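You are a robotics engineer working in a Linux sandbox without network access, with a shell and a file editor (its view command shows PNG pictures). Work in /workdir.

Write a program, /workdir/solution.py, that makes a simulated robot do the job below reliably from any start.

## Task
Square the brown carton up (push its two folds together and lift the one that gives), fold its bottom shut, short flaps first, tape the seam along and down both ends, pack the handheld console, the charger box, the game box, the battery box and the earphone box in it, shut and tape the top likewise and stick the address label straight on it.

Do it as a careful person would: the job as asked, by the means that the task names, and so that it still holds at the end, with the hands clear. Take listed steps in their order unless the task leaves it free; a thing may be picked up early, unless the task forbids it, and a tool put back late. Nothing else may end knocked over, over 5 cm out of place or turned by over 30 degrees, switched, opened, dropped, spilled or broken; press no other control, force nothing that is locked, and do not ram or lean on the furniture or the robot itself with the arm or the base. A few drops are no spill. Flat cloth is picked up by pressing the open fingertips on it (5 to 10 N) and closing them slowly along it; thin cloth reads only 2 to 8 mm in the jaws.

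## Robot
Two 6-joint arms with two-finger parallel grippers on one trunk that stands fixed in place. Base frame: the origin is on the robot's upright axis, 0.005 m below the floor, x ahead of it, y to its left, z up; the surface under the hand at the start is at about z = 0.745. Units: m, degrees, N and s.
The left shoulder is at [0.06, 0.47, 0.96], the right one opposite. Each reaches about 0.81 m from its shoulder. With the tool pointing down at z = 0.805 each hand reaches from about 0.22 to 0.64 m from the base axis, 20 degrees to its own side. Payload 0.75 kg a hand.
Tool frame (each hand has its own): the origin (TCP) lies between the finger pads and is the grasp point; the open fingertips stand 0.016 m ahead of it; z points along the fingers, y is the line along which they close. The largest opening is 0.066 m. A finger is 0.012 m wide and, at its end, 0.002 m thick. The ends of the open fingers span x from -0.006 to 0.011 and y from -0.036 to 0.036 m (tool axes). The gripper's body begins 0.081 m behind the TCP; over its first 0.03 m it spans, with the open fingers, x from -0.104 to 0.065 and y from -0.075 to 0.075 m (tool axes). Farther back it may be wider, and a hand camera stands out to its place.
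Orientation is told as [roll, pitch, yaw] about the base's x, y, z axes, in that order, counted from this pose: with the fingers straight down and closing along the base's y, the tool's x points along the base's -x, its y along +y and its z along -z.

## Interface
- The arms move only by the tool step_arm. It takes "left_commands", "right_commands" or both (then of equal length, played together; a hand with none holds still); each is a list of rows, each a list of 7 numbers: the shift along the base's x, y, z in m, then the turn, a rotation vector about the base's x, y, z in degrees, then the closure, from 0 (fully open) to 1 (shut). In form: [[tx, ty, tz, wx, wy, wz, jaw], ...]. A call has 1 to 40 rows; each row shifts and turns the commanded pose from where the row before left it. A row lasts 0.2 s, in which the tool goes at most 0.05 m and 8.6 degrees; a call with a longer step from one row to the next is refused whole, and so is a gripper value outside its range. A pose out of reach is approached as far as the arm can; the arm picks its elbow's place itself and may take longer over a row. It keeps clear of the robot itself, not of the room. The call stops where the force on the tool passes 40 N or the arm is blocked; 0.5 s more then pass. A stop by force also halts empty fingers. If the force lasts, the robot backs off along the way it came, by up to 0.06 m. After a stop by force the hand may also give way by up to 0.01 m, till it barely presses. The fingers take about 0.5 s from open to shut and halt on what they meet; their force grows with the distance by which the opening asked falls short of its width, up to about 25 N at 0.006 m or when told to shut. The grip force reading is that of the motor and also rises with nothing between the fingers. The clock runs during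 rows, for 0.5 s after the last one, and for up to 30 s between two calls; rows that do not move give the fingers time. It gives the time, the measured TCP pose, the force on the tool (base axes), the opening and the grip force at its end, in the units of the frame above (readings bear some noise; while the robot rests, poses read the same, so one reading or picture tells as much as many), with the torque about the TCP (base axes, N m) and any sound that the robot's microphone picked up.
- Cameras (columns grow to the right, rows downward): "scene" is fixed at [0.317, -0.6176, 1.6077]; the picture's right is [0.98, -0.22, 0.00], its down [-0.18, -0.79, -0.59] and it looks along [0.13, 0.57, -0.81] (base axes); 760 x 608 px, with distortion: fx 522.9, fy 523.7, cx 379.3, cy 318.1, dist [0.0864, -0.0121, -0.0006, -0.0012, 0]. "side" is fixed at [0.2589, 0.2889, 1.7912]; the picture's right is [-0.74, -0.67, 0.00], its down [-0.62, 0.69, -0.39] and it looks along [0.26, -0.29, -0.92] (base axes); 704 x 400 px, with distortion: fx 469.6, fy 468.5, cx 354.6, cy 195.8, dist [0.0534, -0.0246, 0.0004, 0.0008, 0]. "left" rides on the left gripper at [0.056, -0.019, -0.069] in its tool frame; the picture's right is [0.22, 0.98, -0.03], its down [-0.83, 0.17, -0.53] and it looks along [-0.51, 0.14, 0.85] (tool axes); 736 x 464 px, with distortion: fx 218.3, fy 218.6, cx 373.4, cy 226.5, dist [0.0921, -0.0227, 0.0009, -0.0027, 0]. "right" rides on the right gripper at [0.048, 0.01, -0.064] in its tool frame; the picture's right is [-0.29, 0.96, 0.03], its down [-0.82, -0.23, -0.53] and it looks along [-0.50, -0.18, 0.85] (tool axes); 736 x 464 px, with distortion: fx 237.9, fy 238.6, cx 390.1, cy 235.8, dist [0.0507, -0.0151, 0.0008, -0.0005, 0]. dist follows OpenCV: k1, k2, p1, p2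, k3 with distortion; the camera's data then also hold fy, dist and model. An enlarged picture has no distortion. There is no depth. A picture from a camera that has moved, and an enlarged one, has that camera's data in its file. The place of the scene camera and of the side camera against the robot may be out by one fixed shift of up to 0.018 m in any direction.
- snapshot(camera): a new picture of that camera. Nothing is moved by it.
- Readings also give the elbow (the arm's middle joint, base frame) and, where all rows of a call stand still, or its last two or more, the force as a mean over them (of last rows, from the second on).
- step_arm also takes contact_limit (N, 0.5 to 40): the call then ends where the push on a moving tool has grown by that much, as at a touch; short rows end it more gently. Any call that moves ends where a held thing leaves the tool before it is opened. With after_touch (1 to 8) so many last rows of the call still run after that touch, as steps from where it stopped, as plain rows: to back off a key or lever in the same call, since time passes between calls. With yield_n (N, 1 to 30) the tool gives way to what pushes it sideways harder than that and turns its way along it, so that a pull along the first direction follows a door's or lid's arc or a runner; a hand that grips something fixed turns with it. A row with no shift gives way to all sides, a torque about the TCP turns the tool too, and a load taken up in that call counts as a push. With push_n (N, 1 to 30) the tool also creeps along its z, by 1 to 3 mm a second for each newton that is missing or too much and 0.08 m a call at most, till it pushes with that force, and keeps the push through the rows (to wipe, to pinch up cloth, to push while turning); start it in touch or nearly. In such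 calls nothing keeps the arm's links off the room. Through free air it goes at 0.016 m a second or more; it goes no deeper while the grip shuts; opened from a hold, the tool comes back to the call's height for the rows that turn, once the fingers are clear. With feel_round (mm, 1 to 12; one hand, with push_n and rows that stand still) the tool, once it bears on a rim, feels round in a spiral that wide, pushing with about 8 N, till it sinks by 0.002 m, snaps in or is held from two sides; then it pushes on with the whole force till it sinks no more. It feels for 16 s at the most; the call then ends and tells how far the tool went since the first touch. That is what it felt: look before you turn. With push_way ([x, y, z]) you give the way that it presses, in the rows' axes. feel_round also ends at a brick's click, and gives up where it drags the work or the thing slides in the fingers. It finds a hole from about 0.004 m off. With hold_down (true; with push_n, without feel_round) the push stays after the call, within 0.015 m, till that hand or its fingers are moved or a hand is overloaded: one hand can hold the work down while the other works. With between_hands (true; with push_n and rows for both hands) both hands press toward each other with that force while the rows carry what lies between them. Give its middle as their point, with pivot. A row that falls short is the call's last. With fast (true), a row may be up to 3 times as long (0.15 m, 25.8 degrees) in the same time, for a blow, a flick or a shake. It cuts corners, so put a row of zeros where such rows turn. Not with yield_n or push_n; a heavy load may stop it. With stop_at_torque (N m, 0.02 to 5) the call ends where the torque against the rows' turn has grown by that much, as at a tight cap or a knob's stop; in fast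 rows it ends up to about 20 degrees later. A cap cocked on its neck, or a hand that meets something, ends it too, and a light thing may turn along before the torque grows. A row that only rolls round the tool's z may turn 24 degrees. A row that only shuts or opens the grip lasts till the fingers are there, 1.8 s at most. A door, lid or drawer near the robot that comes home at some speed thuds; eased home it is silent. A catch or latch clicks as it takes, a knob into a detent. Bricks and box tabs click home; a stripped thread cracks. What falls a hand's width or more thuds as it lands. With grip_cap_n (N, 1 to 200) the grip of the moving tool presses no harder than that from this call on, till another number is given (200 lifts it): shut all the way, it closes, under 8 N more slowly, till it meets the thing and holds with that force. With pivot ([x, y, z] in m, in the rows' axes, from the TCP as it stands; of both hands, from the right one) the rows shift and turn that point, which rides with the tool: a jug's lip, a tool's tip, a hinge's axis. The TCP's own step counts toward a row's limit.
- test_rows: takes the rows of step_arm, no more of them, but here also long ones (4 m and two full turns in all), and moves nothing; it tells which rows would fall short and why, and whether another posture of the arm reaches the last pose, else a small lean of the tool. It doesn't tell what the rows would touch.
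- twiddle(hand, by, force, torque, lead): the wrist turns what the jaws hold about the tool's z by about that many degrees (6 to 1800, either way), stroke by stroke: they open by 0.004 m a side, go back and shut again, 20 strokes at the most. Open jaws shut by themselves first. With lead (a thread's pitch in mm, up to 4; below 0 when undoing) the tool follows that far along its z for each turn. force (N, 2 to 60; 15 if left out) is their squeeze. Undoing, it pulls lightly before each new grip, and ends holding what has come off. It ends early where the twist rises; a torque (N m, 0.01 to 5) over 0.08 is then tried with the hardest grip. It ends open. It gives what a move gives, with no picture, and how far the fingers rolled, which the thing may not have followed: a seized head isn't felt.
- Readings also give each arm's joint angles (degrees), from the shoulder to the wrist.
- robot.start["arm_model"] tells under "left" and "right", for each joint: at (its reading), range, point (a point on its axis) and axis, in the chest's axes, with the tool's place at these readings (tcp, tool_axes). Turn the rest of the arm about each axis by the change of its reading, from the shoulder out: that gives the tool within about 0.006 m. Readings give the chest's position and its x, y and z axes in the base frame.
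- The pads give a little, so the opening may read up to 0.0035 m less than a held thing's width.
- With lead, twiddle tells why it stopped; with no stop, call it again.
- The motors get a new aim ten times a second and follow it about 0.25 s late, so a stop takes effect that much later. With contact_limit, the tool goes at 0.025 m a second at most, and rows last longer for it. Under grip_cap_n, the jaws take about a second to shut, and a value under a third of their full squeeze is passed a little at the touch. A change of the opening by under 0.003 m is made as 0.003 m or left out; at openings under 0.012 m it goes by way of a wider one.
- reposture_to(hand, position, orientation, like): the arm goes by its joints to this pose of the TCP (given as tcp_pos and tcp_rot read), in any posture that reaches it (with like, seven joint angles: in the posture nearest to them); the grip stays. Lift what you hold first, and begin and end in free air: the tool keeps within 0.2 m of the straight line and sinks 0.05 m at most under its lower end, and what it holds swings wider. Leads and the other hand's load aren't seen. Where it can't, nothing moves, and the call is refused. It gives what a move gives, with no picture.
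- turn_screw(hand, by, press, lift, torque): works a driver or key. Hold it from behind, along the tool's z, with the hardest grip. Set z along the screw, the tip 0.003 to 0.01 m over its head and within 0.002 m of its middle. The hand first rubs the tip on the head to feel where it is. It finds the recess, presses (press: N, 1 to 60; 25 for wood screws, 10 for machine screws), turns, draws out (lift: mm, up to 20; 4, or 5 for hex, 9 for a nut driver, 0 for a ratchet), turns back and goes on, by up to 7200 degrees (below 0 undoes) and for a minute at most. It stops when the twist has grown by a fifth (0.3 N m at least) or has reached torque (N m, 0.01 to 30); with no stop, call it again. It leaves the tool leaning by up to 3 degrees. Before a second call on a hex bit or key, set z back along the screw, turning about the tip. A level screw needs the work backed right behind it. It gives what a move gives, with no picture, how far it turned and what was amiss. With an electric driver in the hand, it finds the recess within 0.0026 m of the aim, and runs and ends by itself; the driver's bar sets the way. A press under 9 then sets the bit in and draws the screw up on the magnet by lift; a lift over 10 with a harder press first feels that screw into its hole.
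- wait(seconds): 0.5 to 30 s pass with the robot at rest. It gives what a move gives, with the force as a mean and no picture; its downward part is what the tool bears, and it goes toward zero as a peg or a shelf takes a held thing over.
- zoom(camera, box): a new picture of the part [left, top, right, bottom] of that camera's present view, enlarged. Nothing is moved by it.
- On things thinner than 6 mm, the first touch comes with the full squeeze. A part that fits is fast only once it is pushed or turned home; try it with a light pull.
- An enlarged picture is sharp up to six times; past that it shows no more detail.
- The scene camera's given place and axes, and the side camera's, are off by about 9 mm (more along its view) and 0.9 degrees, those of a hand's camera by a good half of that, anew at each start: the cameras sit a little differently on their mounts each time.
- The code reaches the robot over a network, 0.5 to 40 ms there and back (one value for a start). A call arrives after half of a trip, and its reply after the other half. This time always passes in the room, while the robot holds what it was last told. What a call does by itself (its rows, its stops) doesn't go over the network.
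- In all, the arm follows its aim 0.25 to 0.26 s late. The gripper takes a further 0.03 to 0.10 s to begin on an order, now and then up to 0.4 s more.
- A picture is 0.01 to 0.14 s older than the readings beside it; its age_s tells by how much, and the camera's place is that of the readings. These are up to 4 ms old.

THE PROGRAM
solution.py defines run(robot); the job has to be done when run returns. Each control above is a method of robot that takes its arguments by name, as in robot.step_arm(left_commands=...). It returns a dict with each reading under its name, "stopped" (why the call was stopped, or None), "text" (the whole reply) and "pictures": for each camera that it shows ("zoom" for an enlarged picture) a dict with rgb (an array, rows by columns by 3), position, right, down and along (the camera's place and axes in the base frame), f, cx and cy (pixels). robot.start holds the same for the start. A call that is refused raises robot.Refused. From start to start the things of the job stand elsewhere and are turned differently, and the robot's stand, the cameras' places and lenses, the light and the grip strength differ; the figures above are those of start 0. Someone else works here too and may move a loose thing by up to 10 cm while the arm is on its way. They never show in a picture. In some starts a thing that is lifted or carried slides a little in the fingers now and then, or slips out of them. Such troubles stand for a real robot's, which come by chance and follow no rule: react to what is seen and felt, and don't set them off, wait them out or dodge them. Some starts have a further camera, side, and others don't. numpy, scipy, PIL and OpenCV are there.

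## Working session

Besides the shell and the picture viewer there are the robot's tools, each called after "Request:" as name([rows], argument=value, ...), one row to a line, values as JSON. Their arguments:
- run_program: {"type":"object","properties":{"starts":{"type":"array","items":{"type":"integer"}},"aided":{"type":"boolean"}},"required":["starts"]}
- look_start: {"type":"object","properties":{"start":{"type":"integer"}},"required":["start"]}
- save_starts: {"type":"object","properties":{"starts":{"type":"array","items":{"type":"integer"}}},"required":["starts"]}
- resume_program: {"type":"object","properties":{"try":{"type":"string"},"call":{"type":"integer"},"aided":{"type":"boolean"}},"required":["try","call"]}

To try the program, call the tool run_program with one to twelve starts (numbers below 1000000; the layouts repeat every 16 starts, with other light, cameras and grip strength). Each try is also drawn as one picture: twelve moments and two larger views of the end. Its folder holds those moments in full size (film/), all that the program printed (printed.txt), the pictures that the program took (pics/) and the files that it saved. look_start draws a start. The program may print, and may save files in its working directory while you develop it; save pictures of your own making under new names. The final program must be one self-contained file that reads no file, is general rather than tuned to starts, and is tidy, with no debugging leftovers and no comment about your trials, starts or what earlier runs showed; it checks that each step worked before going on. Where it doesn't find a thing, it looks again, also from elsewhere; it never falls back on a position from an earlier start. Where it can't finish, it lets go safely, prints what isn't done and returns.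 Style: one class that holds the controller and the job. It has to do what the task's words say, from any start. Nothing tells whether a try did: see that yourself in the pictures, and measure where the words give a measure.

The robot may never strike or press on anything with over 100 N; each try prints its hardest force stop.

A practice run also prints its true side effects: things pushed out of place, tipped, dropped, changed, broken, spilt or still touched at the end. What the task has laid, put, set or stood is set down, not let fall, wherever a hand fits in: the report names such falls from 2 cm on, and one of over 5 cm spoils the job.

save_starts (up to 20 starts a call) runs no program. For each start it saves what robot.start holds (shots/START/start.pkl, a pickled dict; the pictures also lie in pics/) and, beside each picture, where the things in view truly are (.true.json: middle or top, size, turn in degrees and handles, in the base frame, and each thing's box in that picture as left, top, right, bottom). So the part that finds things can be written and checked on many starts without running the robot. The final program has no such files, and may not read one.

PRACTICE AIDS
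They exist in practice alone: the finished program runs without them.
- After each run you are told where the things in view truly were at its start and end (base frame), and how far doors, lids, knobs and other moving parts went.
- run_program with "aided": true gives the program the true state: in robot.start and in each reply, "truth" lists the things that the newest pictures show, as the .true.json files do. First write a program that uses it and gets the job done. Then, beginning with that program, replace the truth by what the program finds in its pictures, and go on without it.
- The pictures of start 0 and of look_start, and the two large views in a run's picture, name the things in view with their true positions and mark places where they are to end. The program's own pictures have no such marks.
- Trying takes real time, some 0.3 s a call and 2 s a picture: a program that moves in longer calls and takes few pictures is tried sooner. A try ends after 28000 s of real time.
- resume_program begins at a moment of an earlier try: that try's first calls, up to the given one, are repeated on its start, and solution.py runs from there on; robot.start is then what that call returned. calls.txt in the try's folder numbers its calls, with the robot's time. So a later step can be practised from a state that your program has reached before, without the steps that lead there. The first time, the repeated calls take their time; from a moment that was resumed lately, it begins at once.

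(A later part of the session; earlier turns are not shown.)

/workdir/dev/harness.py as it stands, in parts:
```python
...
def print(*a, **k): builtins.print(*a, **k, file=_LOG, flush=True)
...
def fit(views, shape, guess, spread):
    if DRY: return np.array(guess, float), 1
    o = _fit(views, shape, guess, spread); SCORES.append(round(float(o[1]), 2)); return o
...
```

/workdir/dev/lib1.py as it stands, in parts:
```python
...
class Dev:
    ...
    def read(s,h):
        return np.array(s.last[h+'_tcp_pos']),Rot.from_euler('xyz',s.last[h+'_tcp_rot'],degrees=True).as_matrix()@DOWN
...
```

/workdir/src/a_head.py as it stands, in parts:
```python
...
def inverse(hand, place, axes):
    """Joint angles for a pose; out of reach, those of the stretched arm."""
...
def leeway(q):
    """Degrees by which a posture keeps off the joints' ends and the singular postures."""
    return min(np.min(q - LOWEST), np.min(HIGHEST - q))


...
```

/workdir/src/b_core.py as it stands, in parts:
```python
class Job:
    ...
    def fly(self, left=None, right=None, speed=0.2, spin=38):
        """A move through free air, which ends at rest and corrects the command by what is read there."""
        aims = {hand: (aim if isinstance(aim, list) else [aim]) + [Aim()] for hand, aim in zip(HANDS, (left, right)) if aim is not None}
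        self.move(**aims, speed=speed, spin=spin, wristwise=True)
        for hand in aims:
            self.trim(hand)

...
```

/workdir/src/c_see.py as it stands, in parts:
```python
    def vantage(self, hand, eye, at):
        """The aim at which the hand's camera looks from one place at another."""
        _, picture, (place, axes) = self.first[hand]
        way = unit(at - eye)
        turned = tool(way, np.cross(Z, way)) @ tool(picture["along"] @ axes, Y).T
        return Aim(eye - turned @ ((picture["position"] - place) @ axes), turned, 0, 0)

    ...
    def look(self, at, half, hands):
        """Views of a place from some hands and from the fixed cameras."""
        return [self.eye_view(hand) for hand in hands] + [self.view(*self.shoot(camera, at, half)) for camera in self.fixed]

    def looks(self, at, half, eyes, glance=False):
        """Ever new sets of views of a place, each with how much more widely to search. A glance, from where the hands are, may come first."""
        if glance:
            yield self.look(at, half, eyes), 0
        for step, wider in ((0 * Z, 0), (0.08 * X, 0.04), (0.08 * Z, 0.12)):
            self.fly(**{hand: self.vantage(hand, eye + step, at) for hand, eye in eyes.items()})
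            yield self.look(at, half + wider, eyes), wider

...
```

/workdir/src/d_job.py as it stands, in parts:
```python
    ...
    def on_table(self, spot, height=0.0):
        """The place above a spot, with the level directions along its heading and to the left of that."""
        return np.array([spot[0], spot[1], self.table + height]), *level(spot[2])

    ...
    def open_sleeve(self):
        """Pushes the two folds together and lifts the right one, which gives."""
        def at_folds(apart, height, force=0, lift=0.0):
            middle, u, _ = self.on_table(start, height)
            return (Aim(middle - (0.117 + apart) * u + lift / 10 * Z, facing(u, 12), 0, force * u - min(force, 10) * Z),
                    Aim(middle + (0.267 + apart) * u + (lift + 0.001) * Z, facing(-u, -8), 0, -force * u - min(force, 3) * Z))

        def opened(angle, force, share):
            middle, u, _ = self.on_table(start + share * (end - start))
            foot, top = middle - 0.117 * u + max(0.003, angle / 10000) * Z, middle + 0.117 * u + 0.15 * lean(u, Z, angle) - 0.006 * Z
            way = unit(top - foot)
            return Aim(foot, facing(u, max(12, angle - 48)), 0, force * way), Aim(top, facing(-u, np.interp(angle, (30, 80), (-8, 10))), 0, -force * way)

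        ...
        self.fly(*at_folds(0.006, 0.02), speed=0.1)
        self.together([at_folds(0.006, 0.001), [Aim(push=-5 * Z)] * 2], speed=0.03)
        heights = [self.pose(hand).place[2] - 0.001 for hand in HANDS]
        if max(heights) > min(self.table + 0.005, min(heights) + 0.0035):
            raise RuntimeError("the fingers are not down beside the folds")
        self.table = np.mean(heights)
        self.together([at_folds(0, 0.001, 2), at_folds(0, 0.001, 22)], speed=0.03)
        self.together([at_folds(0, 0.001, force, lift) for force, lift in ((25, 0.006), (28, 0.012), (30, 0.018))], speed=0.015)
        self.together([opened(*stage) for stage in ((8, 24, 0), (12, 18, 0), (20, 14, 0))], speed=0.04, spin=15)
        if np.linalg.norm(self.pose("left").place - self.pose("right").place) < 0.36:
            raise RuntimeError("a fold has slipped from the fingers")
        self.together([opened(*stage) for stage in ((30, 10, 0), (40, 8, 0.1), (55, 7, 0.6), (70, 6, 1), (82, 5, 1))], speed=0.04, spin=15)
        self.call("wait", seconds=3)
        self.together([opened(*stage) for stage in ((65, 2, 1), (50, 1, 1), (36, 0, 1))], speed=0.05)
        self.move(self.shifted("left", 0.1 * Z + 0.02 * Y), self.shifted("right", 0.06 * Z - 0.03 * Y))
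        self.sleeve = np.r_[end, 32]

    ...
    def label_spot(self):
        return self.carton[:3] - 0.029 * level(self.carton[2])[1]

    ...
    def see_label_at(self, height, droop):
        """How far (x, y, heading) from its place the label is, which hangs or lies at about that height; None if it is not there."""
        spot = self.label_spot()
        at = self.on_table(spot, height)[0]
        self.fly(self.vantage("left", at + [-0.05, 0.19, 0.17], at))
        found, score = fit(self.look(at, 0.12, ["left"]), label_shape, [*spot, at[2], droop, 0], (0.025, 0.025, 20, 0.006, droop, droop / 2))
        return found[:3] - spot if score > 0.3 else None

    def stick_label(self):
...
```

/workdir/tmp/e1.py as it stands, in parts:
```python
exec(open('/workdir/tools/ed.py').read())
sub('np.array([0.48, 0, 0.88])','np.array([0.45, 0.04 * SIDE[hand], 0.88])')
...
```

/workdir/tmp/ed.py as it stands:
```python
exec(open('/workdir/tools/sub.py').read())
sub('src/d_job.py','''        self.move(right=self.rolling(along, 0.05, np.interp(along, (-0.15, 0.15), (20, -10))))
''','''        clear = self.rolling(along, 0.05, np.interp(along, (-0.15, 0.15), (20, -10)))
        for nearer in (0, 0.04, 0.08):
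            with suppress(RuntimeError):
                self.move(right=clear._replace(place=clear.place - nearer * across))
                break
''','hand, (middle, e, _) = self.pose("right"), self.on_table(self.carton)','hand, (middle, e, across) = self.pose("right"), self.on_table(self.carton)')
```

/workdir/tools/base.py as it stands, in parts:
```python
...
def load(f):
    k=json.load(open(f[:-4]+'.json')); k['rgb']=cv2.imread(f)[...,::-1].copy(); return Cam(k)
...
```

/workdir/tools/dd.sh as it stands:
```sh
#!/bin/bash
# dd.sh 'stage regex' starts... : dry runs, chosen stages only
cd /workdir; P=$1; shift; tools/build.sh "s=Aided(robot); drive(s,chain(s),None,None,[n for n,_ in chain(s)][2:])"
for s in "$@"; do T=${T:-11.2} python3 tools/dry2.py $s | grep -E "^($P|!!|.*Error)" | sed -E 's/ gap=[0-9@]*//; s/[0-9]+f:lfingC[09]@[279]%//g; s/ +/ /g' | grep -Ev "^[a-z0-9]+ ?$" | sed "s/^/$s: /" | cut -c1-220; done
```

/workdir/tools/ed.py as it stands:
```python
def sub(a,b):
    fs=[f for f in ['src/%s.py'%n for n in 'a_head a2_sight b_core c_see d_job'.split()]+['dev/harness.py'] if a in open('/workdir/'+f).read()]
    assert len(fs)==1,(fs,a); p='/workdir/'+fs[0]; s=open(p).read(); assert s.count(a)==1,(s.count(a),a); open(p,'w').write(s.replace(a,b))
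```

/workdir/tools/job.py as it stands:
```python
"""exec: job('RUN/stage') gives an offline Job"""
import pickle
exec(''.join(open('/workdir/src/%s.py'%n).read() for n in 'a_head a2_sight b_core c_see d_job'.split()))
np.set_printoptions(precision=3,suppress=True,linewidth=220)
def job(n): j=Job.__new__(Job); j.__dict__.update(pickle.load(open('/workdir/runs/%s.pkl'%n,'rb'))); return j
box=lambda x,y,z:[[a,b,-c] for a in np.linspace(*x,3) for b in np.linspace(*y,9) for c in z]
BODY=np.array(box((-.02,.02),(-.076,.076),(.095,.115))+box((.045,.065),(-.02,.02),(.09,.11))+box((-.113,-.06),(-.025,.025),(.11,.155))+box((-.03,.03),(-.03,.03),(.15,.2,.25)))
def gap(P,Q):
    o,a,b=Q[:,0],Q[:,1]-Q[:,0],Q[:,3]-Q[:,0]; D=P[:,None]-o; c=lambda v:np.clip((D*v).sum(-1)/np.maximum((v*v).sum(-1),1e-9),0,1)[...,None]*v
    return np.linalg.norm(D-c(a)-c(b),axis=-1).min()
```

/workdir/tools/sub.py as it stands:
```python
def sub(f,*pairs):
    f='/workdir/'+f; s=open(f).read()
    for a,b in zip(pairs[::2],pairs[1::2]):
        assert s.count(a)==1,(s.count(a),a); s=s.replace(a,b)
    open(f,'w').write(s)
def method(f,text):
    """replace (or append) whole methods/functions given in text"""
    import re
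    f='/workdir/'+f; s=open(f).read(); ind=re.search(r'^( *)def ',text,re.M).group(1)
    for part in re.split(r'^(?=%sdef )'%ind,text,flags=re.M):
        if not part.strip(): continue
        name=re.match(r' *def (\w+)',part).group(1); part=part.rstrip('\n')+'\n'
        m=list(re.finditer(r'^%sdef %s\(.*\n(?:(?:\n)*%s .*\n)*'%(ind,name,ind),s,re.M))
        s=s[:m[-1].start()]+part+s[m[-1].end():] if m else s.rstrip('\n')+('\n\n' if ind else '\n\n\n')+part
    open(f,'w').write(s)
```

```bash
cd /workdir; grep -h hanging runs/0[89]*/log.txt | awk '{print $(NF-1)}' | tr '\n' ' '; echo; awk '/^== table/,/^== square/' runs/097_start5/log.txt | cut -c1-190 | sed 's/q3 [0-9]*//g; s/w66.0\/0//g' | grep -v '^   [0-9]* . [^r]*$' | head -50
```

```text
[0.52] [0.7] [0.53] [0.64] [0.56] [0.74] [0.52] [0.55] [0.49] [0.61] [0.48] [0.55] [0.41] [0.58] [0.48] [0.48] [0.66] [0.54] [0.74] [0.17] [0.43] [0.56] [0.4] [0.59] [0.44] [0.65] [0.46] [0.65] [0.5] [0.42] [0.54] [0.67] [0.4] [0.56] [0.47] [0.56] [0.5] [0.62] 
== table call 49 t 51 cpu 18
  label [415, -396, 2, 828] err [-3, -3, 0, 0] [0.63] #1
  gun [470, -275, 2, 781] err [-2, -2, 0, 0] [0.52] #2
  items han[2, -1, 0, 2] cha[3, -1, 0, -1] gam[3, -1, -1, 0] bat[1, -1, 0, -1] ear[1, -2, 0, -1] [0.44, 0.3, 0.58, 0.54, 0.49, 0.49] #5
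  sleeve t744.2 [469, 54, -92, 2] err [-1, 0, 0, 0] [0.37, 0.53, 0.37, 0.23] #9
  wall [612, 598, -4, 745] boards [[479, -335, -88, 743], [543, 366, 7, 743]] table 744.2 745.0
== open call 77 t 83 cpu 22
  room [380, 72, -94]
   78 l [466, 101, 784] err [-5, -3, 0] F [1, -1, -1] w16.8/0  r [465, -146, 788] err [3, 0, 4] F [0, 0, 0] w16.3/0  backW=178 leftW=2 rightW=2 C[470, 54, 746] -92/0
   79 l [384, 123, 794] err [0, 1, 0] F [1, -1, 0] w16.8/0  r [366, -127, 794] err [0, 1, 0] F [0, 1, -2] w16.3/0  backW=178 leftW=2 rightW=2 C[394, 70, 746] -95/0
   80 l [309, 234, 1054] err [1, 7, 0] F [1, 0, 0] w65.5/0  r [311, -176, 1038] err [0, 1, -2] F [0, 0, -1] w65.5/0  backW=178 leftW=2 rightW=2 C[394, 70, 746] -95/0
  sleeve t744.2 [393, 70, -95, 2] err [-1, 0, 0, 0] [0.27] #10
  room [380, 72, -94]
   85 l [399, 118, 785] err [1, -2, 1] F [1, -2, -1] w16.5/0  r [377, -128, 784] err [1, 1, 0] F [-1, -1, -1] w16.8/0  backW=178 leftW=2 rightW=2 C[394, 70, 746] -95/0
   86 l [383, 121, 794] err [-1, -1, 0] F [0, -1, -1] w16.5/0  r [365, -129, 794] err [-1, -1, 0] F [1, 2, 0] w16.8/0  backW=178 leftW=2 rightW=2 C[383, 72, 746] -93/0
   87 l [308, 225, 1054] err [0, -3, -1] F [0, 0, -1]   r [311, -179, 1039] err [-1, -2, -1] F [2, 2, 2] w65.5/0  backW=178 leftW=2 rightW=2 C[383, 72, 746] -93/0
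  sleeve t744.2 [382, 73, -93, 2] err [-1, 1, 0, 0] [0.26] #11
  room [382, 73, -93]
   92 l [390, 197, 821] err [0, 1, -3] F [-2, 0, -2]   r [366, -199, 828] err [1, 0, 2] F [1, 0, 0] w65.5/0  backW=178 leftW=2 rightW=2 C[383, 72, 746] -93/0
   93 l [391, 196, 765] err [1, 0, 0] F [0, 0, 0]   r [366, -200, 766] err [0, -1, 1] F [0, 1, -2] w65.5/0  backW=178 leftW=2 rightW=2 C[383, 72, 746] -93/0
   94 l [389, 196, 746] err [-1, 0, 1] F [-2, 0, 2]   r [365, -200, 745] err [-1, 0, -1] F [-1, -2, 1] w65.5/0  backW=178 leftW=2 rightW=2 C[383, 72, 746] -93/0
   95 l [390, 191, 746] err [0, 1, 1] F [1, 22, 7]   r [365, -187, 747] err [-1, 6, 0] F [-2, -22, 3] w65.5/0  backW=178 leftW=2 rightW=2 C[383, 78, 748] -93/1
   96 l [390, 191, 746] err [0, 1, -1] F [4, 30, 6]   r [367, -187, 761] err [1, 7, -2] F [-3, -32, 0] w65.5/0  backW=173 leftW=6 rightW=6 C[384, 78, 746] -93/0
   97 l [392, 190, 750] err [2, 0, 2] F [7, 12, -2]   r [368, -182, 790] err [1, 2, 0] F [-1, -16, 1] w65.5/0  backW=161 leftW=18 rightW=18 C[385, 77, 748] -93/1
   98 l [465, 160, 756] err [0, 0, 3] F [0, 4, -2]   r [464, -95, 890] err [-1, 0, 3] F [1, -3, 4] w65.5/0  backW=96 leftW=83 rightW=83 C[465, 47, 752] -90/3
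   100 l [466, 159, 751] err [1, -1, 3] F [-1, 0, 2]   r [465, -193, 828] err [0, 2, 1] F [1, 0, -1] w65.5/0  backW=144 leftW=35 rightW=35 C[466, 47, 746] -90/0
   101 l [464, 181, 849] err [-1, 1, 1] F [0, 0, -1]   r [464, -225, 886] err [-1, 0, 0] F [-2, -1, -2] w65.5/0  backW=146 leftW=33 rightW=33 C[466, 47, 746] -90/0
   102 l [325, 228, 1064] err [-1, 5, 2] F [1, 0, 1]   r [332, -175, 1045] err [0, 2, -1] F [2, 1, 0] w65.5/0  backW=146 leftW=33 rightW=33 C[466, 47, 746] -90/0
  sleeve t744.6 [465, 50, -90, 32] err [-1, 3, 0, -2] [0.23] #12
== square call 106 t 133 cpu 26
```

```bash
cd /workdir; cat tools/looks.py; cat tmp/v2.py; ls runs/097_start5 | head -30 | tr '\n' ' '; python3 - <<'EOF'
import pickle,glob
for f in sorted(glob.glob('/workdir/runs/097_start5/look_0[0-3]*')):
    d=pickle.load(open(f,'rb')); t=d['truth'].get('battery box'); b=[ (n,t_['centre'],t_['yaw']) for n,t_ in d['truth'].items() if 'board' in n]
    print(f[-18:], t and (t['centre'][:2],t['yaw']), b)
EOF
```

```text
"""offline access to look_*.pkl"""
import pickle,glob,sys,time,os
from functools import partial
exec(open('/workdir/src/a_head.py').read()); exec(open('/workdir/src/a2_sight.py').read())
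sys.path.insert(0,'/workdir/tools'); from mont import mont
np.set_printoptions(precision=3,suppress=True,linewidth=220); cv2.setNumThreads(1)
def r(v,k=1,n=0): return np.round(np.asarray(v,float)*k,n).astype(int if n==0 else float).tolist()
_h=open('/workdir/dev/harness.py').read(); exec('class Tr:\n'+_h[_h.index('    def true_sleeve'):_h.index('_fit = fit')]+'    def on_table(s,p): return [np.array([p[0],p[1],s.table])]')
def look(f):
    d=pickle.load(open(f,'rb')); d['views']=[View(*v[:-1],cv2.imdecode(v[-1],1)) for v in d['views']]; t=d['tr']=Tr(); t.__dict__.update(d['state']); t.T=d['truth']
    d['views']=[without_fingers(v,forward(v.camera,d['q'][v.camera]),d.get('width',{}).get(v.camera,.066)) if v.camera in HANDS else v for v in d['views']]
    E=d['ever']; d['table']=t.table=d.get('table0') or (E['label feeder']['foot_top_z'][0]-.008 if 'label feeder' in E else E['address label']['centre'][2]-.083); d['name']=f.split('runs/')[1][:-4].replace('look_','').replace('_start','s'); return d
def drawn(views,lines,plates,half=.2,size=380):
    at=lines.mean((0,1)); out=[]
    for v in views:
        v=facing_view(v,at,half); k=size/len(v.rgb); im=cv2.resize(v.rgb[...,::-1],(size,size),interpolation=cv2.INTER_CUBIC)
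        P=np.vstack([np.linspace(a,b,2+int(np.linalg.norm(b-a)/half*25)) for a,b in lines]); P=P[unhidden(v,plates,P)]
        for p in project(v,P): cv2.circle(im,tuple(int(((c+.5)*k-.5)*8) for c in p),5,(0,255,0),-1,cv2.LINE_AA,3)
        out.append(im)
    return out
exec(open('/workdir/tools/looks.py').read())
ims=[]
for f in sys.argv[3:]:
    f,k=f.split(':'); d=look(glob.glob('/workdir/runs/'+f.replace('/','/look_')+'*')[0]); ims+=[d['views'][int(i)].rgb[...,::-1] for i in k]
ims=[cv2.resize(i,None,fx=min(1,470/len(i)),fy=min(1,470/len(i))) for i in ims]
mont(ims,'/workdir/tmp/v.png',int(sys.argv[1]),float(sys.argv[2]))
calls.txt end.pkl film film.png flip.pkl items.pkl label.pkl log.txt long1.pkl long2.pkl look_001_table.pkl look_002_table.pkl look_003_table.pkl look_004_table.pkl look_005_table.pkl look_006_table.pkl look_007_table.pkl look_008_table.pkl look_009_table.pkl look_010_open.pkl look_011_open.pkl look_012_open.pkl look_013_square.pkl look_014_stand.pkl look_015_short1.pkl look_016_slide1.pkl look_017_long1.pkl look_018_tape1.pkl look_019_tape1.pkl look_020_tape1.pkl look_001_table.pkl ([0.482, 0.258], -174.0) [('cream job board', [0.481, -0.333, 0.748], -88.0)]
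look_002_table.pkl ([0.482, 0.258], -174.0) [('cream job board', [0.481, -0.333, 0.748], -88.0)]
look_003_table.pkl ([0.482, 0.258], -174.0) [('cream job board', [0.481, -0.333, 0.748], -88.0), ('black job board', [0.542, 0.367, 0.748], -172.0)]
look_004_table.pkl ([0.482, 0.258], -174.0) [('cream job board', [0.481, -0.333, 0.748], -88.0), ('black job board', [0.542, 0.367, 0.748], -172.0)]
look_005_table.pkl ([0.482, 0.258], -174.0) [('cream job board', [0.481, -0.333, 0.748], -88.0), ('black job board', [0.542, 0.367, 0.748], -172.0)]
look_006_table.pkl ([0.482, 0.258], -174.0) [('cream job board', [0.481, -0.333, 0.748], -88.0), ('black job board', [0.542, 0.367, 0.748], -172.0)]
look_007_table.pkl ([0.482, 0.258], -174.0) [('cream job board', [0.481, -0.333, 0.748], -88.0), ('black job board', [0.542, 0.367, 0.748], -172.0)]
look_008_table.pkl ([0.482, 0.258], -174.0) [('cream job board', [0.481, -0.333, 0.748], -88.0), ('black job board', [0.542, 0.367, 0.748], -172.0)]
look_009_table.pkl ([0.482, 0.258], -174.0) []
/look_010_open.pkl ([0.482, 0.258], -174.0) []
/look_011_open.pkl ([0.482, 0.258], -174.0) []
/look_012_open.pkl ([0.522, 0.252], -166.0) []
ook_013_square.pkl ([0.522, 0.252], -166.0) []
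look_014_stand.pkl ([0.522, 0.252], -166.0) []
ook_015_short1.pkl ([0.522, 0.252], -166.0) []
ook_016_slide1.pkl ([0.522, 0.252], -166.0) []
look_017_long1.pkl ([0.522, 0.252], -166.0) []
look_018_tape1.pkl ([0.522, 0.252], -166.0) []
look_019_tape1.pkl ([0.522, 0.252], -166.0) [('cream job board', [0.481, -0.333, 0.748], -88.0)]
look_020_tape1.pkl ([0.522, 0.252], -166.0) []
look_021_tape1.pkl ([0.522, 0.252], -166.0) []
look_022_tape1.pkl ([0.522, 0.252], -166.0) []
look_023_tape1.pkl ([0.522, 0.252], -166.0) []
/look_024_flip.pkl ([0.522, 0.252], -166.0) []
/look_025_flip.pkl ([0.522, 0.252], -166.0) []
/look_026_flip.pkl ([0.522, 0.252], -166.0) []
look_027_splay.pkl ([0.522, 0.252], -166.0) []
look_028_items.pkl ([0.522, 0.252], -166.0) [('black job board', [0.567, 0.369, 0.748], -165.0)]
look_029_items.pkl ([0.522, 0.252], -166.0) []
look_030_items.pkl ([0.522, 0.252], -166.0) []
/look_031_pack.pkl ([0.522, 0.252], -166.0) [('black job board', [0.567, 0.369, 0.748], -165.0)]
/look_032_pack.pkl ([0.522, 0.252], -166.0) []
/look_033_pack.pkl ([0.522, 0.252], -166.0) []
/look_034_pack.pkl ([0.522, 0.252], -166.0) [('black job board', [0.567, 0.369, 0.748], -165.0)]
/look_035_pack.pkl ([0.522, 0.252], -166.0) []
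/look_036_pack.pkl ([0.522, 0.252], -166.0) []
/look_037_pack.pkl ([0.522, 0.252], -166.0) [('black job board', [0.567, 0.369, 0.748], -165.0)]
/look_038_pack.pkl ([0.522, 0.252], -166.0) []
/look_039_pack.pkl ([0.522, 0.252], -166.0) []
```

```bash
cd /workdir && cat > tmp/e.py <<'EOF'
exec(open('/workdir/tools/ed.py').read())
sub('''        def opened(angle, force, share):
            middle, u, _ = self.on_table(start + share * (end - start))
''','''        def opened(angle, force):
            middle, u, _ = self.on_table(start + np.clip((angle - np.array([50, 25, 25])) / 30, 0, 1) * (end - start))
''')
sub("((8, 24, 0), (12, 18, 0), (20, 14, 0))","((8, 24), (12, 18), (20, 14))")
sub("((30, 10, 0), (40, 8, 0.1), (55, 7, 0.6), (70, 6, 1), (82, 5, 1))","((30, 10), (40, 8), (55, 7), (70, 6), (82, 5))")
sub("((65, 2, 1), (50, 1, 1), (36, 0, 1))","((65, 2), (50, 1), (36, 0))")
sub('''"""Pushes the two folds together and lifts the right one, which gives."""''','''"""Pushes the two folds together and lifts the right one, which gives; as the carton opens, it is slid clear of the items' board."""''')
sub('''        self.fly(self.vantage("left", at + [-0.05, 0.19, 0.17], at))
        found, score = fit(self.look(at, 0.12, ["left"]), label_shape, [*spot, at[2], droop, 0], (0.025, 0.025, 20, 0.006, droop, droop / 2))
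        return found[:3] - spot if score > 0.3 else None
''','''        for views, wider in self.looks(at, 0.12, {"left": at + [-0.05, 0.19, 0.17]}):
            found, score = fit(views, label_shape, [*spot, at[2], droop, 0], (1 + 8 * wider) * np.array([0.025, 0.025, 20, 0.006, droop, droop / 2]))
            if score > 0.3:
                return found[:3] - spot
        return None
''')
EOF
python3 tmp/e.py; grep -l 'hanging.*\[0.17\]' runs/*/log.txt; tools/dd.sh 'open|label' 5 4 10 3 1
```

```text
runs/095_start0/log.txt
5: open 10f:lfingI1@75% lz=46@15
5: label rz=24@265
4: open lz=46@15
4: label rz=27@271
10: open lz=46@15
10: label lz=44@255 rz=16@271
3: open lz=46@15 rq3=51@15
3: label rz=28@287
1: open 15:lbodyI4@100% 17:lbodyI6@3% lz=46@15
1: label rz=14@271
```

```bash
cd /workdir; grep -A3 'hanging' runs/095_start0/log.txt | grep -v '^   [0-9]' | cut -c1-200; ls runs/095_start0/look*label* | tail -2; cat > tmp/t.py <<'EOF'
exec(open('/workdir/tools/job.py').read())
s=job('097_start5/tidy')
for h in (.18,.107):
    at=s.on_table(s.label_spot(),h)[0]
    for st in (0*Z,.08*X,.08*Z):
        a=s.vantage('left',at+[-.05,.19,.17]+st,at); q=inverse('left',*a[:2]); print(h,st,a.place.round(3),q.round(),leeway(q).round())
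EOF
python3 tmp/t.py; N=$(ls runs/095_start0/look*label* | tail -1 | sed 's/.*look_//; s/_.*//'); python3 tmp/v2.py 3 0.8 095_start0/$N:012
```

```text
  hanging None [-104, -413, 50] [0.17] #90
  label [311, -417, -15, 824] err [-3, -2, 0, -4] [0.44] #91
--
  hanging [8.8, 17.5, 8.4] [8, 21, 11] [0.43] #93
--
  hanging [0.7, 2.5, 0.1] [2, 5, 1] [0.56] #95
== tidy call 615 t 1071 cpu 60
  gun [437, -330, -12, 779]  [0.44] #96
runs/095_start0/look_094_label.pkl
runs/095_start0/look_095_label.pkl
0.18 [0. 0. 0.] [0.378 0.123 1.031] [-41.  14.  76. -14.  80.  40.] 43.0
0.18 [0.08 0.   0.  ] [0.431 0.124 1.03 ] [-36.  30.  52. -17.  97.  65.] 26.0
0.18 [0.   0.   0.08] [0.375 0.136 1.099] [-43.  22.  48.  -8. 108.  34.] 15.0
0.107 [0. 0. 0.] [0.378 0.123 0.958] [-41.  16.  88. -15.  67.  44.] 52.0
0.107 [0.08 0.   0.  ] [0.431 0.124 0.957] [-36.  29.  66. -17.  83.  70.] 39.0
0.107 [0.   0.   0.08] [0.375 0.136 1.026] [-43.  19.  68.  -8.  92.  36.] 31.0
```

View /workdir/tmp/v.png

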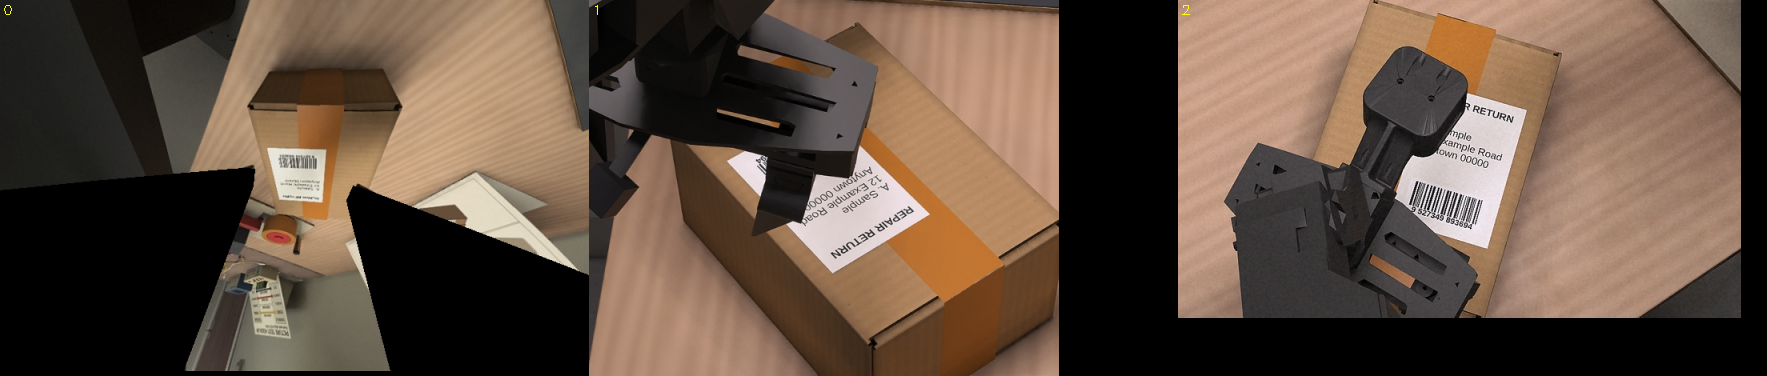

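```bash
cd /workdir && cat > tmp/e.py <<'EOF'
exec(open('/workdir/tools/ed.py').read())
sub('''for views, wider in self.looks(at, 0.12,''','''for views, _ in self.looks(at, 0.12,''')
sub('''(1 + 8 * wider) * np.array([0.025, 0.025, 20, 0.006, droop, droop / 2]))''','''(0.032, 0.032, 24, 0.006, droop, droop / 2))''')
EOF
python3 tmp/e.py; tools/dd.sh nothing; cp -r src tmp/src_102
```

```text
(no output)
```

Request:
run_program(starts=[49,50,51,52,53,55], aided=true)

```text
start 49: the program ran to its end; ended at 988 s after 565 calls; force stops 0; side effects: none; picture: runs/102_start49/film.png
truly, at the start (base frame, m): brown carton middle [0.496, 0.059, 0.737], turned -115.0 degrees; handheld console middle [0.456, 0.378, 0.753], turned 21.0 degrees; brown carton inside top [0.456, 0.078, 0.813], turned -115.0 degrees; charger box middle [0.499, 0.296, 0.76], turned 163.0 degrees; game box middle [0.57, 0.385, 0.752], turned 83.0 degrees; battery box middle [0.623, 0.263, 0.753], turned 15.0 degrees; earphone box middle [0.651, 0.373, 0.756], turned 165.0 degrees; address label middle [0.408, -0.4, 0.818], turned -96.0 degrees; brown carton back bottom flap middle [0.352, -0.039, 0.746], turned to 0.0 degrees (shut 90.0, open 0.0); brown carton right bottom flap middle [0.34, -0.072, 0.739], turned to -0.0 degrees (shut 90.0, open 0.0); brown carton back wall middle [0.432, -0.076, 0.746], turned to 178.0 degrees (shut 90.0, open 0.0); brown carton right wall middle [0.417, -0.108, 0.739], turned to 2.0 degrees (shut 90.0, open 0.0); brown carton front bottom flap middle [0.415, 0.097, 0.737], turned to 0.0 degrees (shut 90.0, open 0.0); brown carton left bottom flap middle [0.434, 0.127, 0.743], turned to 0.0 degrees (shut 90.0, open 0.0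); black job board middle [0.568, 0.354, 0.739], turned -117.0 degrees; brown carton back top flap middle [0.513, -0.114, 0.746], turned to 0.0 degrees (shut 90.0, open 0.0)
truly, at the end (base frame, m): brown carton middle [0.517, 0.041, 0.787], turned -67.0 degrees; handheld console middle [0.419, 0.073, 0.752], turned 22.0 degrees; brown carton inside top [0.446, 0.011, 0.743], turned -67.0 degrees; charger box middle [0.415, 0.0, 0.756], turned -158.0 degrees; game box middle [0.491, -0.045, 0.751], turned 19.0 degrees; battery box middle [0.483, 0.026, 0.749], turned 22.0 degrees; earphone box middle [0.482, 0.027, 0.772], turned -158.0 degrees; address label middle [0.425, -0.003, 0.84], turned -158.0 degrees; brown carton left top flap middle [0.418, 0.079, 0.834], turned to 89.9 degrees (shut 90.0, open 0.0); brown carton left wall middle [0.403, 0.114, 0.787], turned to 89.6 degrees (shut 90.0, open 0.0); brown carton front top flap middle [0.482, 0.026, 0.838], turned to 90.2 degrees (shut 90.0, open 0.0); brown carton back top flap middle [0.411, -0.005, 0.838], turned to 90.3 degrees (shut 90.0, open 0.0); brown carton left bottom flap middle [0.418, 0.079, 0.74], turned to 89.7 degrees (shut 90.0, open 0.0); brown carton back wall middle [0.376, -0.019, 0.787], turned to 90.4 degrees (shut 90.0, open 0.0); brown carton right top flap middle [0.475, -0.057, 0.834], turned to 89.9 degrees (shut 90.0, open 0.0); brown carton front bottom flap middle [0.482, 0.026, 0.737], turned to 90.0 degrees (shut 90.0, open 0.0)
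truly, parts that move: brown carton back bottom flap turns from 90 (shut) to 0 (open) degrees: 0 at the start, -2.5 to 90.3 on the way, 90 at the end; brown carton right bottom flap turns from 90 (shut) to 0 (open) degrees: -0 at the start, -0 to 140.6 on the way, 89.7 at the end; brown carton back wall turns from 90 (shut) to 0 (open) degrees: 178 at the start, 45 to 178 on the way, 90.4 at the end; brown carton right wall turns from 90 (shut) to 0 (open) degrees: 2 at the start, 2 to 135 on the way, 89.6 at the end; brown carton front bottom flap turns from 90 (shut) to 0 (open) degrees: 0 at the start, -1 to 90.3 on the way, 90 at the end; brown carton left bottom flap turns from 90 (shut) to 0 (open) degrees: 0 at the start, -1.3 to 141 on the way, 89.7 at the end; brown carton back top flap turns from 90 (shut) to 0 (open) degrees: 0 at the start, -103.2 to 90.3 on the way, 90.3 at the end; brown carton right top flap turns from 90 (shut) to 0 (open) degrees: -0 at the start, -0 to 140.7 on the way, 89.9 at the end

start 50: the program ran to its end; ended at 1003 s after 571 calls; force stops 0; side effects: none; picture: runs/102_start50/film.png
truly, at the start (base frame, m): brown carton middle [0.488, 0.083, 0.747], turned -103.0 degrees; handheld console middle [0.648, 0.497, 0.763], turned -30.0 degrees; brown carton inside top [0.445, 0.094, 0.823], turned -103.0 degrees; charger box middle [0.567, 0.448, 0.769], turned 82.0 degrees; game box middle [0.667, 0.397, 0.761], turned -105.0 degrees; battery box middle [0.543, 0.336, 0.762], turned -75.0 degrees; earphone box middle [0.669, 0.278, 0.765], turned 10.0 degrees; address label middle [0.333, -0.416, 0.828], turned -103.0 degrees; brown carton back bottom flap middle [0.367, -0.042, 0.756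], turned to 0.0 degrees (shut 90.0, open 0.0); brown carton back wall middle [0.453, -0.063, 0.756], turned to 178.0 degrees (shut 90.0, open 0.0); brown carton front bottom flap middle [0.402, 0.104, 0.747], turned to 0.0 degrees (shut 90.0, open 0.0); brown carton back top flap middle [0.54, -0.083, 0.756], turned to 0.0 degrees (shut 90.0, open 0.0); brown carton left bottom flap middle [0.414, 0.137, 0.753], turned to 0.0 degrees (shut 90.0, open 0.0); brown carton left wall middle [0.496, 0.117, 0.753], turned to 2.0 degrees (shut 90.0, open 0.0); brown carton front top flap middle [0.574, 0.063, 0.747], turned to 0.0 degrees (shut 90.0, open 0.0); red tape gun middle [0.416, -0.314, 0.782], turned -13.0 degrees
truly, at the end (base frame, m): brown carton middle [0.512, 0.035, 0.797], turned -68.0 degrees; handheld console middle [0.414, 0.07, 0.762], turned 20.0 degrees; brown carton inside top [0.441, 0.006, 0.753], turned -68.0 degrees; charger box middle [0.411, -0.008, 0.764], turned -158.0 degrees; game box middle [0.488, -0.052, 0.76], turned -160.0 degrees; battery box middle [0.477, 0.02, 0.758], turned 22.0 degrees; earphone box middle [0.475, 0.02, 0.779], turned 23.0 degrees; address label middle [0.417, -0.004, 0.85], turned -157.0 degrees; brown carton left top flap middle [0.414, 0.074, 0.844], turned to 90.0 degrees (shut 90.0, open 0.0); brown carton left wall middle [0.399, 0.109, 0.797], turned to 89.4 degrees (shut 90.0, open 0.0); brown carton back top flap middle [0.406, -0.01, 0.848], turned to 90.3 degrees (shut 90.0, open 0.0); brown carton front top flap middle [0.477, 0.021, 0.848], turned to 90.2 degrees (shut 90.0, open 0.0); brown carton left bottom flap middle [0.414, 0.074, 0.75], turned to 89.7 degrees (shut 90.0, open 0.0); brown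 carton back wall middle [0.37, -0.025, 0.797], turned to 90.6 degrees (shut 90.0, open 0.0); brown carton right top flap middle [0.469, -0.063, 0.844], turned to 90.0 degrees (shut 90.0, open 0.0); label feeder middle [0.358, -0.421, 0.79], turned -103.0 degrees
truly, parts that move: brown carton back bottom flap turns from 90 (shut) to 0 (open) degrees: 0 at the start, -2.5 to 90.3 on the way, 90 at the end; brown carton back wall turns from 90 (shut) to 0 (open) degrees: 178 at the start, 45 to 178 on the way, 90.6 at the end; brown carton front bottom flap turns from 90 (shut) to 0 (open) degrees: 0 at the start, 0 to 90.3 on the way, 90 at the end; brown carton back top flap turns from 90 (shut) to 0 (open) degrees: 0 at the start, -104.9 to 90.3 on the way, 90.3 at the end; brown carton left bottom flap turns from 90 (shut) to 0 (open) degrees: 0 at the start, 0 to 141.3 on the way, 89.7 at the end; brown carton left wall turns from 90 (shut) to 0 (open) degrees: 2 at the start, 2 to 89.8 on the way, 89.4 at the end; brown carton front top flap turns from 90 (shut) to 0 (open) degrees: 0 at the start, -106.8 to 90.3 on the way, 90.2 at the end; brown carton right top flap turns from 90 (shut) to 0 (open) degrees: -0 at the start, -0 to 141 on the way, 90 at the end

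start 51: the program ran to its end; ended at 227 s after 170 calls; force stops 0; side effects: none; picture: runs/102_start51/film.png
truly, at the start (base frame, m): brown carton middle [0.487, 0.044, 0.751], turned -101.0 degrees; handheld console middle [0.553, 0.242, 0.767], turned 154.0 degrees; brown carton inside top [0.444, 0.053, 0.827], turned -101.0 degrees; charger box middle [0.658, 0.319, 0.773], turned -67.0 degrees; game box middle [0.548, 0.349, 0.766], turned -35.0 degrees; battery box middle [0.68, 0.433, 0.767], turned 139.0 degrees; earphone box middle [0.575, 0.472, 0.769], turned -85.0 degrees; address label middle [0.291, -0.361, 0.832], turned -104.0 degrees; brown carton back bottom flap middle [0.371, -0.086, 0.76], turned to 0.0 degrees (shut 90.0, open 0.0); brown carton back wall middle [0.458, -0.103, 0.76], turned to 178.0 degrees (shut 90.0, open 0.0); brown carton front bottom flap middle [0.4, 0.061, 0.751], turned to 0.0 degrees (shut 90.0, open 0.0); brown carton left bottom flap middle [0.411, 0.095, 0.757], turned to 0.0 degrees (shut 90.0, open 0.0); red tape gun middle [0.376, -0.26, 0.786], turned -14.0 degrees; brown carton left wall middle [0.494, 0.079, 0.757], turned to 2.0 degrees (shut 90.0, open 0.0); brown carton back top flap middle [0.545, -0.12, 0.76], turned to 0.0 degrees (shut 90.0, open 0.0); black job board middle [0.594, 0.367, 0.753], turned -24.0 degrees
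truly, at the end (base frame, m): brown carton middle [0.397, 0.091, 0.751], turned -96.0 degrees; handheld console middle [0.553, 0.242, 0.767], turned 154.0 degrees; brown carton inside top [0.353, 0.096, 0.827], turned -96.0 degrees; charger box middle [0.658, 0.319, 0.773], turned -67.0 degrees; game box middle [0.548, 0.349, 0.766], turned -35.0 degrees; battery box middle [0.68, 0.433, 0.767], turned 139.0 degrees; earphone box middle [0.575, 0.472, 0.769], turned -85.0 degrees; address label middle [0.291, -0.361, 0.832], turned -104.0 degrees; brown carton back bottom flap middle [0.296, -0.025, 0.835], turned to 0.0 degrees (shut 90.0, open 0.0); brown carton back wall middle [0.384, -0.034, 0.835], turned to 147.6 degrees (shut 90.0, open 0.0); brown carton left bottom flap middle [0.318, 0.148, 0.794], turned to 0.0 degrees (shut 90.0, open 0.0); brown carton right bottom flap middle [0.294, -0.073, 0.791], turned to -0.0 degrees (shut 90.0, open 0.0); brown carton right wall middle [0.379, -0.082, 0.791], turned to 32.4 degrees (shut 90.0, open 0.0); red tape gun middle [0.376, -0.26, 0.786], turned -14.0 degrees; brown carton left wall middle [0.402, 0.139, 0.794], turned to 32.4 degrees (shut 90.0, open 0.0); brown carton back top flap middle [0.472, -0.044, 0.835], turned to 0.0 degrees (shut 90.0, open 0.0)
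truly, parts that move: brown carton back bottom flap turns from 90 (shut) to 0 (open) degrees: 0 at the start, 0 to 0 on the way, 0 at the end; brown carton back wall turns from 90 (shut) to 0 (open) degrees: 178 at the start, 97.3 to 178 on the way, 147.6 at the end; brown carton front bottom flap turns from 90 (shut) to 0 (open) degrees: 0 at the start, 0 to 0.8 on the way, 0.8 at the end; brown carton left bottom flap turns from 90 (shut) to 0 (open) degrees: 0 at the start, 0 to 0 on the way, 0 at the end; brown carton left wall turns from 90 (shut) to 0 (open) degrees: 2 at the start, 2 to 82.7 on the way, 32.4 at the end; brown carton back top flap turns from 90 (shut) to 0 (open) degrees: 0 at the start, 0 to 0 on the way, 0 at the end; brown carton right bottom flap turns from 90 (shut) to 0 (open) degrees: -0 at the start, -0.1 to -0 on the way, -0 at the end; brown carton left top flap turns from 90 (shut) to 0 (open) degrees: 0 at the start, 0 to 0 on the way, 0 at the end

start 52: the program ran to its end; ended at 973 s after 547 calls; force stops 0; side effects: none; picture: runs/102_start52/film.png
truly, at the start (base frame, m): handheld console middle [0.514, 0.368, 0.766], turned 40.0 degrees; brown carton inside top [0.451, 0.042, 0.827], turned -118.0 degrees; charger box middle [0.584, 0.288, 0.772], turned -168.0 degrees; game box middle [0.631, 0.424, 0.765], turned -134.0 degrees; battery box middle [0.688, 0.3, 0.766], turned 154.0 degrees; earphone box middle [0.73, 0.36, 0.769], turned 10.0 degrees; address label middle [0.354, -0.453, 0.831], turned -106.0 degrees; brown carton back bottom flap middle [0.341, -0.069, 0.759], turned to 0.0 degrees (shut 90.0, open 0.0); brown carton right bottom flap middle [0.327, -0.101, 0.753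], turned to -0.0 degrees (shut 90.0, open 0.0); brown carton back wall middle [0.419, -0.111, 0.759], turned to 178.0 degrees (shut 90.0, open 0.0); brown carton right wall middle [0.402, -0.142, 0.753], turned to 2.0 degrees (shut 90.0, open 0.0); brown carton front bottom flap middle [0.412, 0.063, 0.75], turned to 0.0 degrees (shut 90.0, open 0.0); brown carton back top flap middle [0.497, -0.153, 0.759], turned to 0.0 degrees (shut 90.0, open 0.0); brown carton right top flap middle [0.477, -0.182, 0.753], turned to -0.0 degrees (shut 90.0, open 0.0); brown carton left bottom flap middle [0.432, 0.092, 0.756], turned to 0.0 degrees (shut 90.0, open 0.0); brown carton left wall middle [0.507, 0.052, 0.756], turned to 2.0 degrees (shut 90.0, open 0.0)
truly, at the end (base frame, m): brown carton middle [0.506, 0.037, 0.801], turned -68.0 degrees; handheld console middle [0.408, 0.072, 0.765], turned 21.0 degrees; brown carton inside top [0.435, 0.007, 0.756], turned -68.0 degrees; charger box middle [0.406, -0.005, 0.768], turned -158.0 degrees; game box middle [0.482, -0.05, 0.764], turned -160.0 degrees; battery box middle [0.473, 0.021, 0.761], turned -157.0 degrees; earphone box middle [0.471, 0.023, 0.783], turned 21.0 degrees; address label middle [0.409, 0.0, 0.853], turned -157.0 degrees; brown carton left top flap middle [0.408, 0.075, 0.847], turned to 90.0 degrees (shut 90.0, open 0.0); brown carton left wall middle [0.393, 0.11, 0.801], turned to 89.3 degrees (shut 90.0, open 0.0); brown carton back top flap middle [0.4, -0.009, 0.851], turned to 90.3 degrees (shut 90.0, open 0.0); brown carton front top flap middle [0.471, 0.022, 0.851], turned to 90.2 degrees (shut 90.0, open 0.0); brown carton left bottom flap middle [0.408, 0.075, 0.754], turned to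 89.7 degrees (shut 90.0, open 0.0); brown carton back wall middle [0.365, -0.023, 0.801], turned to 90.7 degrees (shut 90.0, open 0.0); brown carton right top flap middle [0.463, -0.062, 0.847], turned to 90.0 degrees (shut 90.0, open 0.0); brown carton back bottom flap middle [0.4, -0.009, 0.75], turned to 90.0 degrees (shut 90.0, open 0.0)
truly, parts that move: brown carton back bottom flap turns from 90 (shut) to 0 (open) degrees: 0 at the start, -2.6 to 90.3 on the way, 90 at the end; brown carton right bottom flap turns from 90 (shut) to 0 (open) degrees: -0 at the start, -0 to 140.2 on the way, 89.7 at the end; brown carton back wall turns from 90 (shut) to 0 (open) degrees: 178 at the start, 45 to 178 on the way, 90.7 at the end; brown carton right wall turns from 90 (shut) to 0 (open) degrees: 2 at the start, 2 to 135 on the way, 89.3 at the end; brown carton front bottom flap turns from 90 (shut) to 0 (open) degrees: 0 at the start, -0.9 to 90.3 on the way, 90 at the end; brown carton back top flap turns from 90 (shut) to 0 (open) degrees: 0 at the start, -106.7 to 90.3 on the way, 90.3 at the end; brown carton right top flap turns from 90 (shut) to 0 (open) degrees: -0 at the start, -0 to 140.5 on the way, 90 at the end; brown carton left bottom flap turns from 90 (shut) to 0 (open) degrees: 0 at the start, 0 to 140.9 on the way, 89.7 at the end

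start 53: the program ran to its end; ended at 217 s after 163 calls; force stops 0; side effects: none; picture: runs/102_start53/film.png
truly, at the start (base frame, m): brown carton middle [0.47, 0.054, 0.746], turned -92.0 degrees; handheld console middle [0.485, 0.475, 0.762], turned 163.0 degrees; brown carton inside top [0.425, 0.055, 0.823], turned -92.0 degrees; charger box middle [0.451, 0.376, 0.769], turned 103.0 degrees; game box middle [0.564, 0.378, 0.761], turned 110.0 degrees; battery box middle [0.482, 0.258, 0.762], turned -174.0 degrees; earphone box middle [0.587, 0.277, 0.765], turned -155.0 degrees; address label middle [0.418, -0.393, 0.828], turned -88.0 degrees; brown carton back bottom flap middle [0.377, -0.093, 0.755], turned to 0.0 degrees (shut 90.0, open 0.0); black job board middle [0.542, 0.367, 0.748], turned -172.0 degrees; brown carton front bottom flap middle [0.381, 0.057, 0.746], turned to 0.0 degrees (shut 90.0, open 0.0); brown carton right bottom flap middle [0.379, -0.128, 0.749], turned to -0.0 degrees (shut 90.0, open 0.0); brown carton left bottom flap middle [0.386, 0.092, 0.753], turned to 0.0 degrees (shut 90.0, open 0.0); brown carton back wall middle [0.465, -0.096, 0.755], turned to 178.0 degrees (shut 90.0, open 0.0); brown carton right wall middle [0.464, -0.131, 0.749], turned to 2.0 degrees (shut 90.0, open 0.0); brown carton left wall middle [0.471, 0.089, 0.753], turned to 2.0 degrees (shut 90.0, open 0.0)
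truly, at the end (base frame, m): brown carton middle [0.389, 0.061, 0.746], turned -92.0 degrees; handheld console middle [0.485, 0.475, 0.762], turned 163.0 degrees; brown carton inside top [0.344, 0.062, 0.823], turned -92.0 degrees; charger box middle [0.451, 0.376, 0.769], turned 103.0 degrees; game box middle [0.564, 0.378, 0.761], turned 110.0 degrees; battery box middle [0.482, 0.258, 0.762], turned -174.0 degrees; earphone box middle [0.587, 0.277, 0.765], turned -155.0 degrees; address label middle [0.418, -0.393, 0.828], turned -88.0 degrees; brown carton back bottom flap middle [0.296, -0.061, 0.834], turned to 0.0 degrees (shut 90.0, open 0.0); brown carton back wall middle [0.385, -0.063, 0.834], turned to 146.2 degrees (shut 90.0, open 0.0); brown carton right bottom flap middle [0.298, -0.109, 0.788], turned to -0.0 degrees (shut 90.0, open 0.0); brown carton right wall middle [0.383, -0.112, 0.788], turned to 33.8 degrees (shut 90.0, open 0.0); brown carton back top flap middle [0.474, -0.066, 0.834], turned to 0.0 degrees (shut 90.0, open 0.0); brown carton left bottom flap middle [0.305, 0.112, 0.792], turned to 0.0 degrees (shut 90.0, open 0.0); brown carton right top flap middle [0.468, -0.115, 0.788], turned to -0.0 degrees (shut 90.0, open 0.0); brown carton left wall middle [0.39, 0.11, 0.792], turned to 33.8 degrees (shut 90.0, open 0.0)
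truly, parts that move: brown carton back bottom flap turns from 90 (shut) to 0 (open) degrees: 0 at the start, 0 to 0 on the way, 0 at the end; brown carton front bottom flap turns from 90 (shut) to 0 (open) degrees: 0 at the start, 0 to 0.3 on the way, 0.3 at the end; brown carton right bottom flap turns from 90 (shut) to 0 (open) degrees: -0 at the start, -0 to -0 on the way, -0 at the end; brown carton left bottom flap turns from 90 (shut) to 0 (open) degrees: 0 at the start, 0 to 0 on the way, 0 at the end; brown carton back wall turns from 90 (shut) to 0 (open) degrees: 178 at the start, 96.5 to 178 on the way, 146.2 at the end; brown carton right wall turns from 90 (shut) to 0 (open) degrees: 2 at the start, 2 to 83.5 on the way, 33.8 at the end; brown carton left wall turns from 90 (shut) to 0 (open) degrees: 2 at the start, 2 to 83.5 on the way, 33.8 at the end; brown carton back top flap turns from 90 (shut) to 0 (open) degrees: 0 at the start, 0 to 0 on the way, 0 at the end

start 55: the program ran to its end; ended at 1018 s after 588 calls; force stops 0; side effects: none; picture: runs/102_start55/film.png
truly, at the start (base frame, m): brown carton middle [0.51, 0.07, 0.742], turned -101.0 degrees; handheld console middle [0.452, 0.36, 0.757], turned -81.0 degrees; brown carton inside top [0.466, 0.079, 0.818], turned -101.0 degrees; charger box middle [0.537, 0.267, 0.765], turned -8.0 degrees; game box middle [0.545, 0.402, 0.757], turned -137.0 degrees; battery box middle [0.629, 0.257, 0.758], turned 106.0 degrees; earphone box middle [0.669, 0.34, 0.761], turned 43.0 degrees; address label middle [0.345, -0.392, 0.823], turned -92.0 degrees; brown carton left bottom flap middle [0.433, 0.121, 0.748], turned to 0.0 degrees (shut 90.0, open 0.0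); brown carton front bottom flap middle [0.423, 0.088, 0.742], turned to 0.0 degrees (shut 90.0, open 0.0); black job board middle [0.574, 0.337, 0.744], turned -101.0 degrees; brown carton left wall middle [0.517, 0.105, 0.748], turned to 2.0 degrees (shut 90.0, open 0.0); brown carton back bottom flap middle [0.393, -0.059, 0.751], turned to 0.0 degrees (shut 90.0, open 0.0); brown carton back wall middle [0.48, -0.077, 0.751], turned to 178.0 degrees (shut 90.0, open 0.0); brown carton left top flap middle [0.6, 0.088, 0.748], turned to 0.0 degrees (shut 90.0, open 0.0); brown carton front top flap middle [0.597, 0.053, 0.742], turned to 0.0 degrees (shut 90.0, open 0.0)
truly, at the end (base frame, m): brown carton middle [0.506, 0.04, 0.792], turned -67.0 degrees; handheld console middle [0.407, 0.071, 0.756], turned 23.0 degrees; brown carton inside top [0.435, 0.01, 0.748], turned -67.0 degrees; charger box middle [0.402, -0.003, 0.761], turned 23.0 degrees; game box middle [0.484, -0.051, 0.756], turned -156.0 degrees; battery box middle [0.47, 0.026, 0.754], turned -157.0 degrees; earphone box middle [0.47, 0.024, 0.778], turned 112.0 degrees; address label middle [0.412, -0.002, 0.845], turned -157.0 degrees; brown carton left top flap middle [0.407, 0.077, 0.839], turned to 90.0 degrees (shut 90.0, open 0.0); brown carton left wall middle [0.391, 0.112, 0.792], turned to 89.4 degrees (shut 90.0, open 0.0); brown carton back top flap middle [0.4, -0.006, 0.843], turned to 90.3 degrees (shut 90.0, open 0.0); brown carton front top flap middle [0.47, 0.025, 0.843], turned to 90.2 degrees (shut 90.0, open 0.0); brown carton left bottom flap middle [0.407, 0.077, 0.745], turned to 89.7 degrees (shut 90.0, open 0.0); brown carton back wall middle [0.365, -0.021,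 0.792], turned to 90.6 degrees (shut 90.0, open 0.0); brown carton right top flap middle [0.464, -0.058, 0.839], turned to 90.0 degrees (shut 90.0, open 0.0); label feeder middle [0.37, -0.394, 0.785], turned -92.0 degrees
truly, parts that move: brown carton left bottom flap turns from 90 (shut) to 0 (open) degrees: 0 at the start, -0.6 to 141.5 on the way, 89.7 at the end; brown carton front bottom flap turns from 90 (shut) to 0 (open) degrees: 0 at the start, -0.7 to 90.3 on the way, 90 at the end; brown carton left wall turns from 90 (shut) to 0 (open) degrees: 2 at the start, 2 to 89.8 on the way, 89.4 at the end; brown carton back bottom flap turns from 90 (shut) to 0 (open) degrees: 0 at the start, -2.2 to 90.3 on the way, 90 at the end; brown carton back wall turns from 90 (shut) to 0 (open) degrees: 178 at the start, 45 to 178 on the way, 90.6 at the end; brown carton left top flap turns from 90 (shut) to 0 (open) degrees: 0 at the start, 0 to 141.3 on the way, 90 at the end; brown carton front top flap turns from 90 (shut) to 0 (open) degrees: 0 at the start, -106.5 to 90.3 on the way, 90.2 at the end; brown carton right bottom flap turns from 90 (shut) to 0 (open) degrees: -0 at the start, -0 to 140.9 on the way, 89.8 at the end
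```

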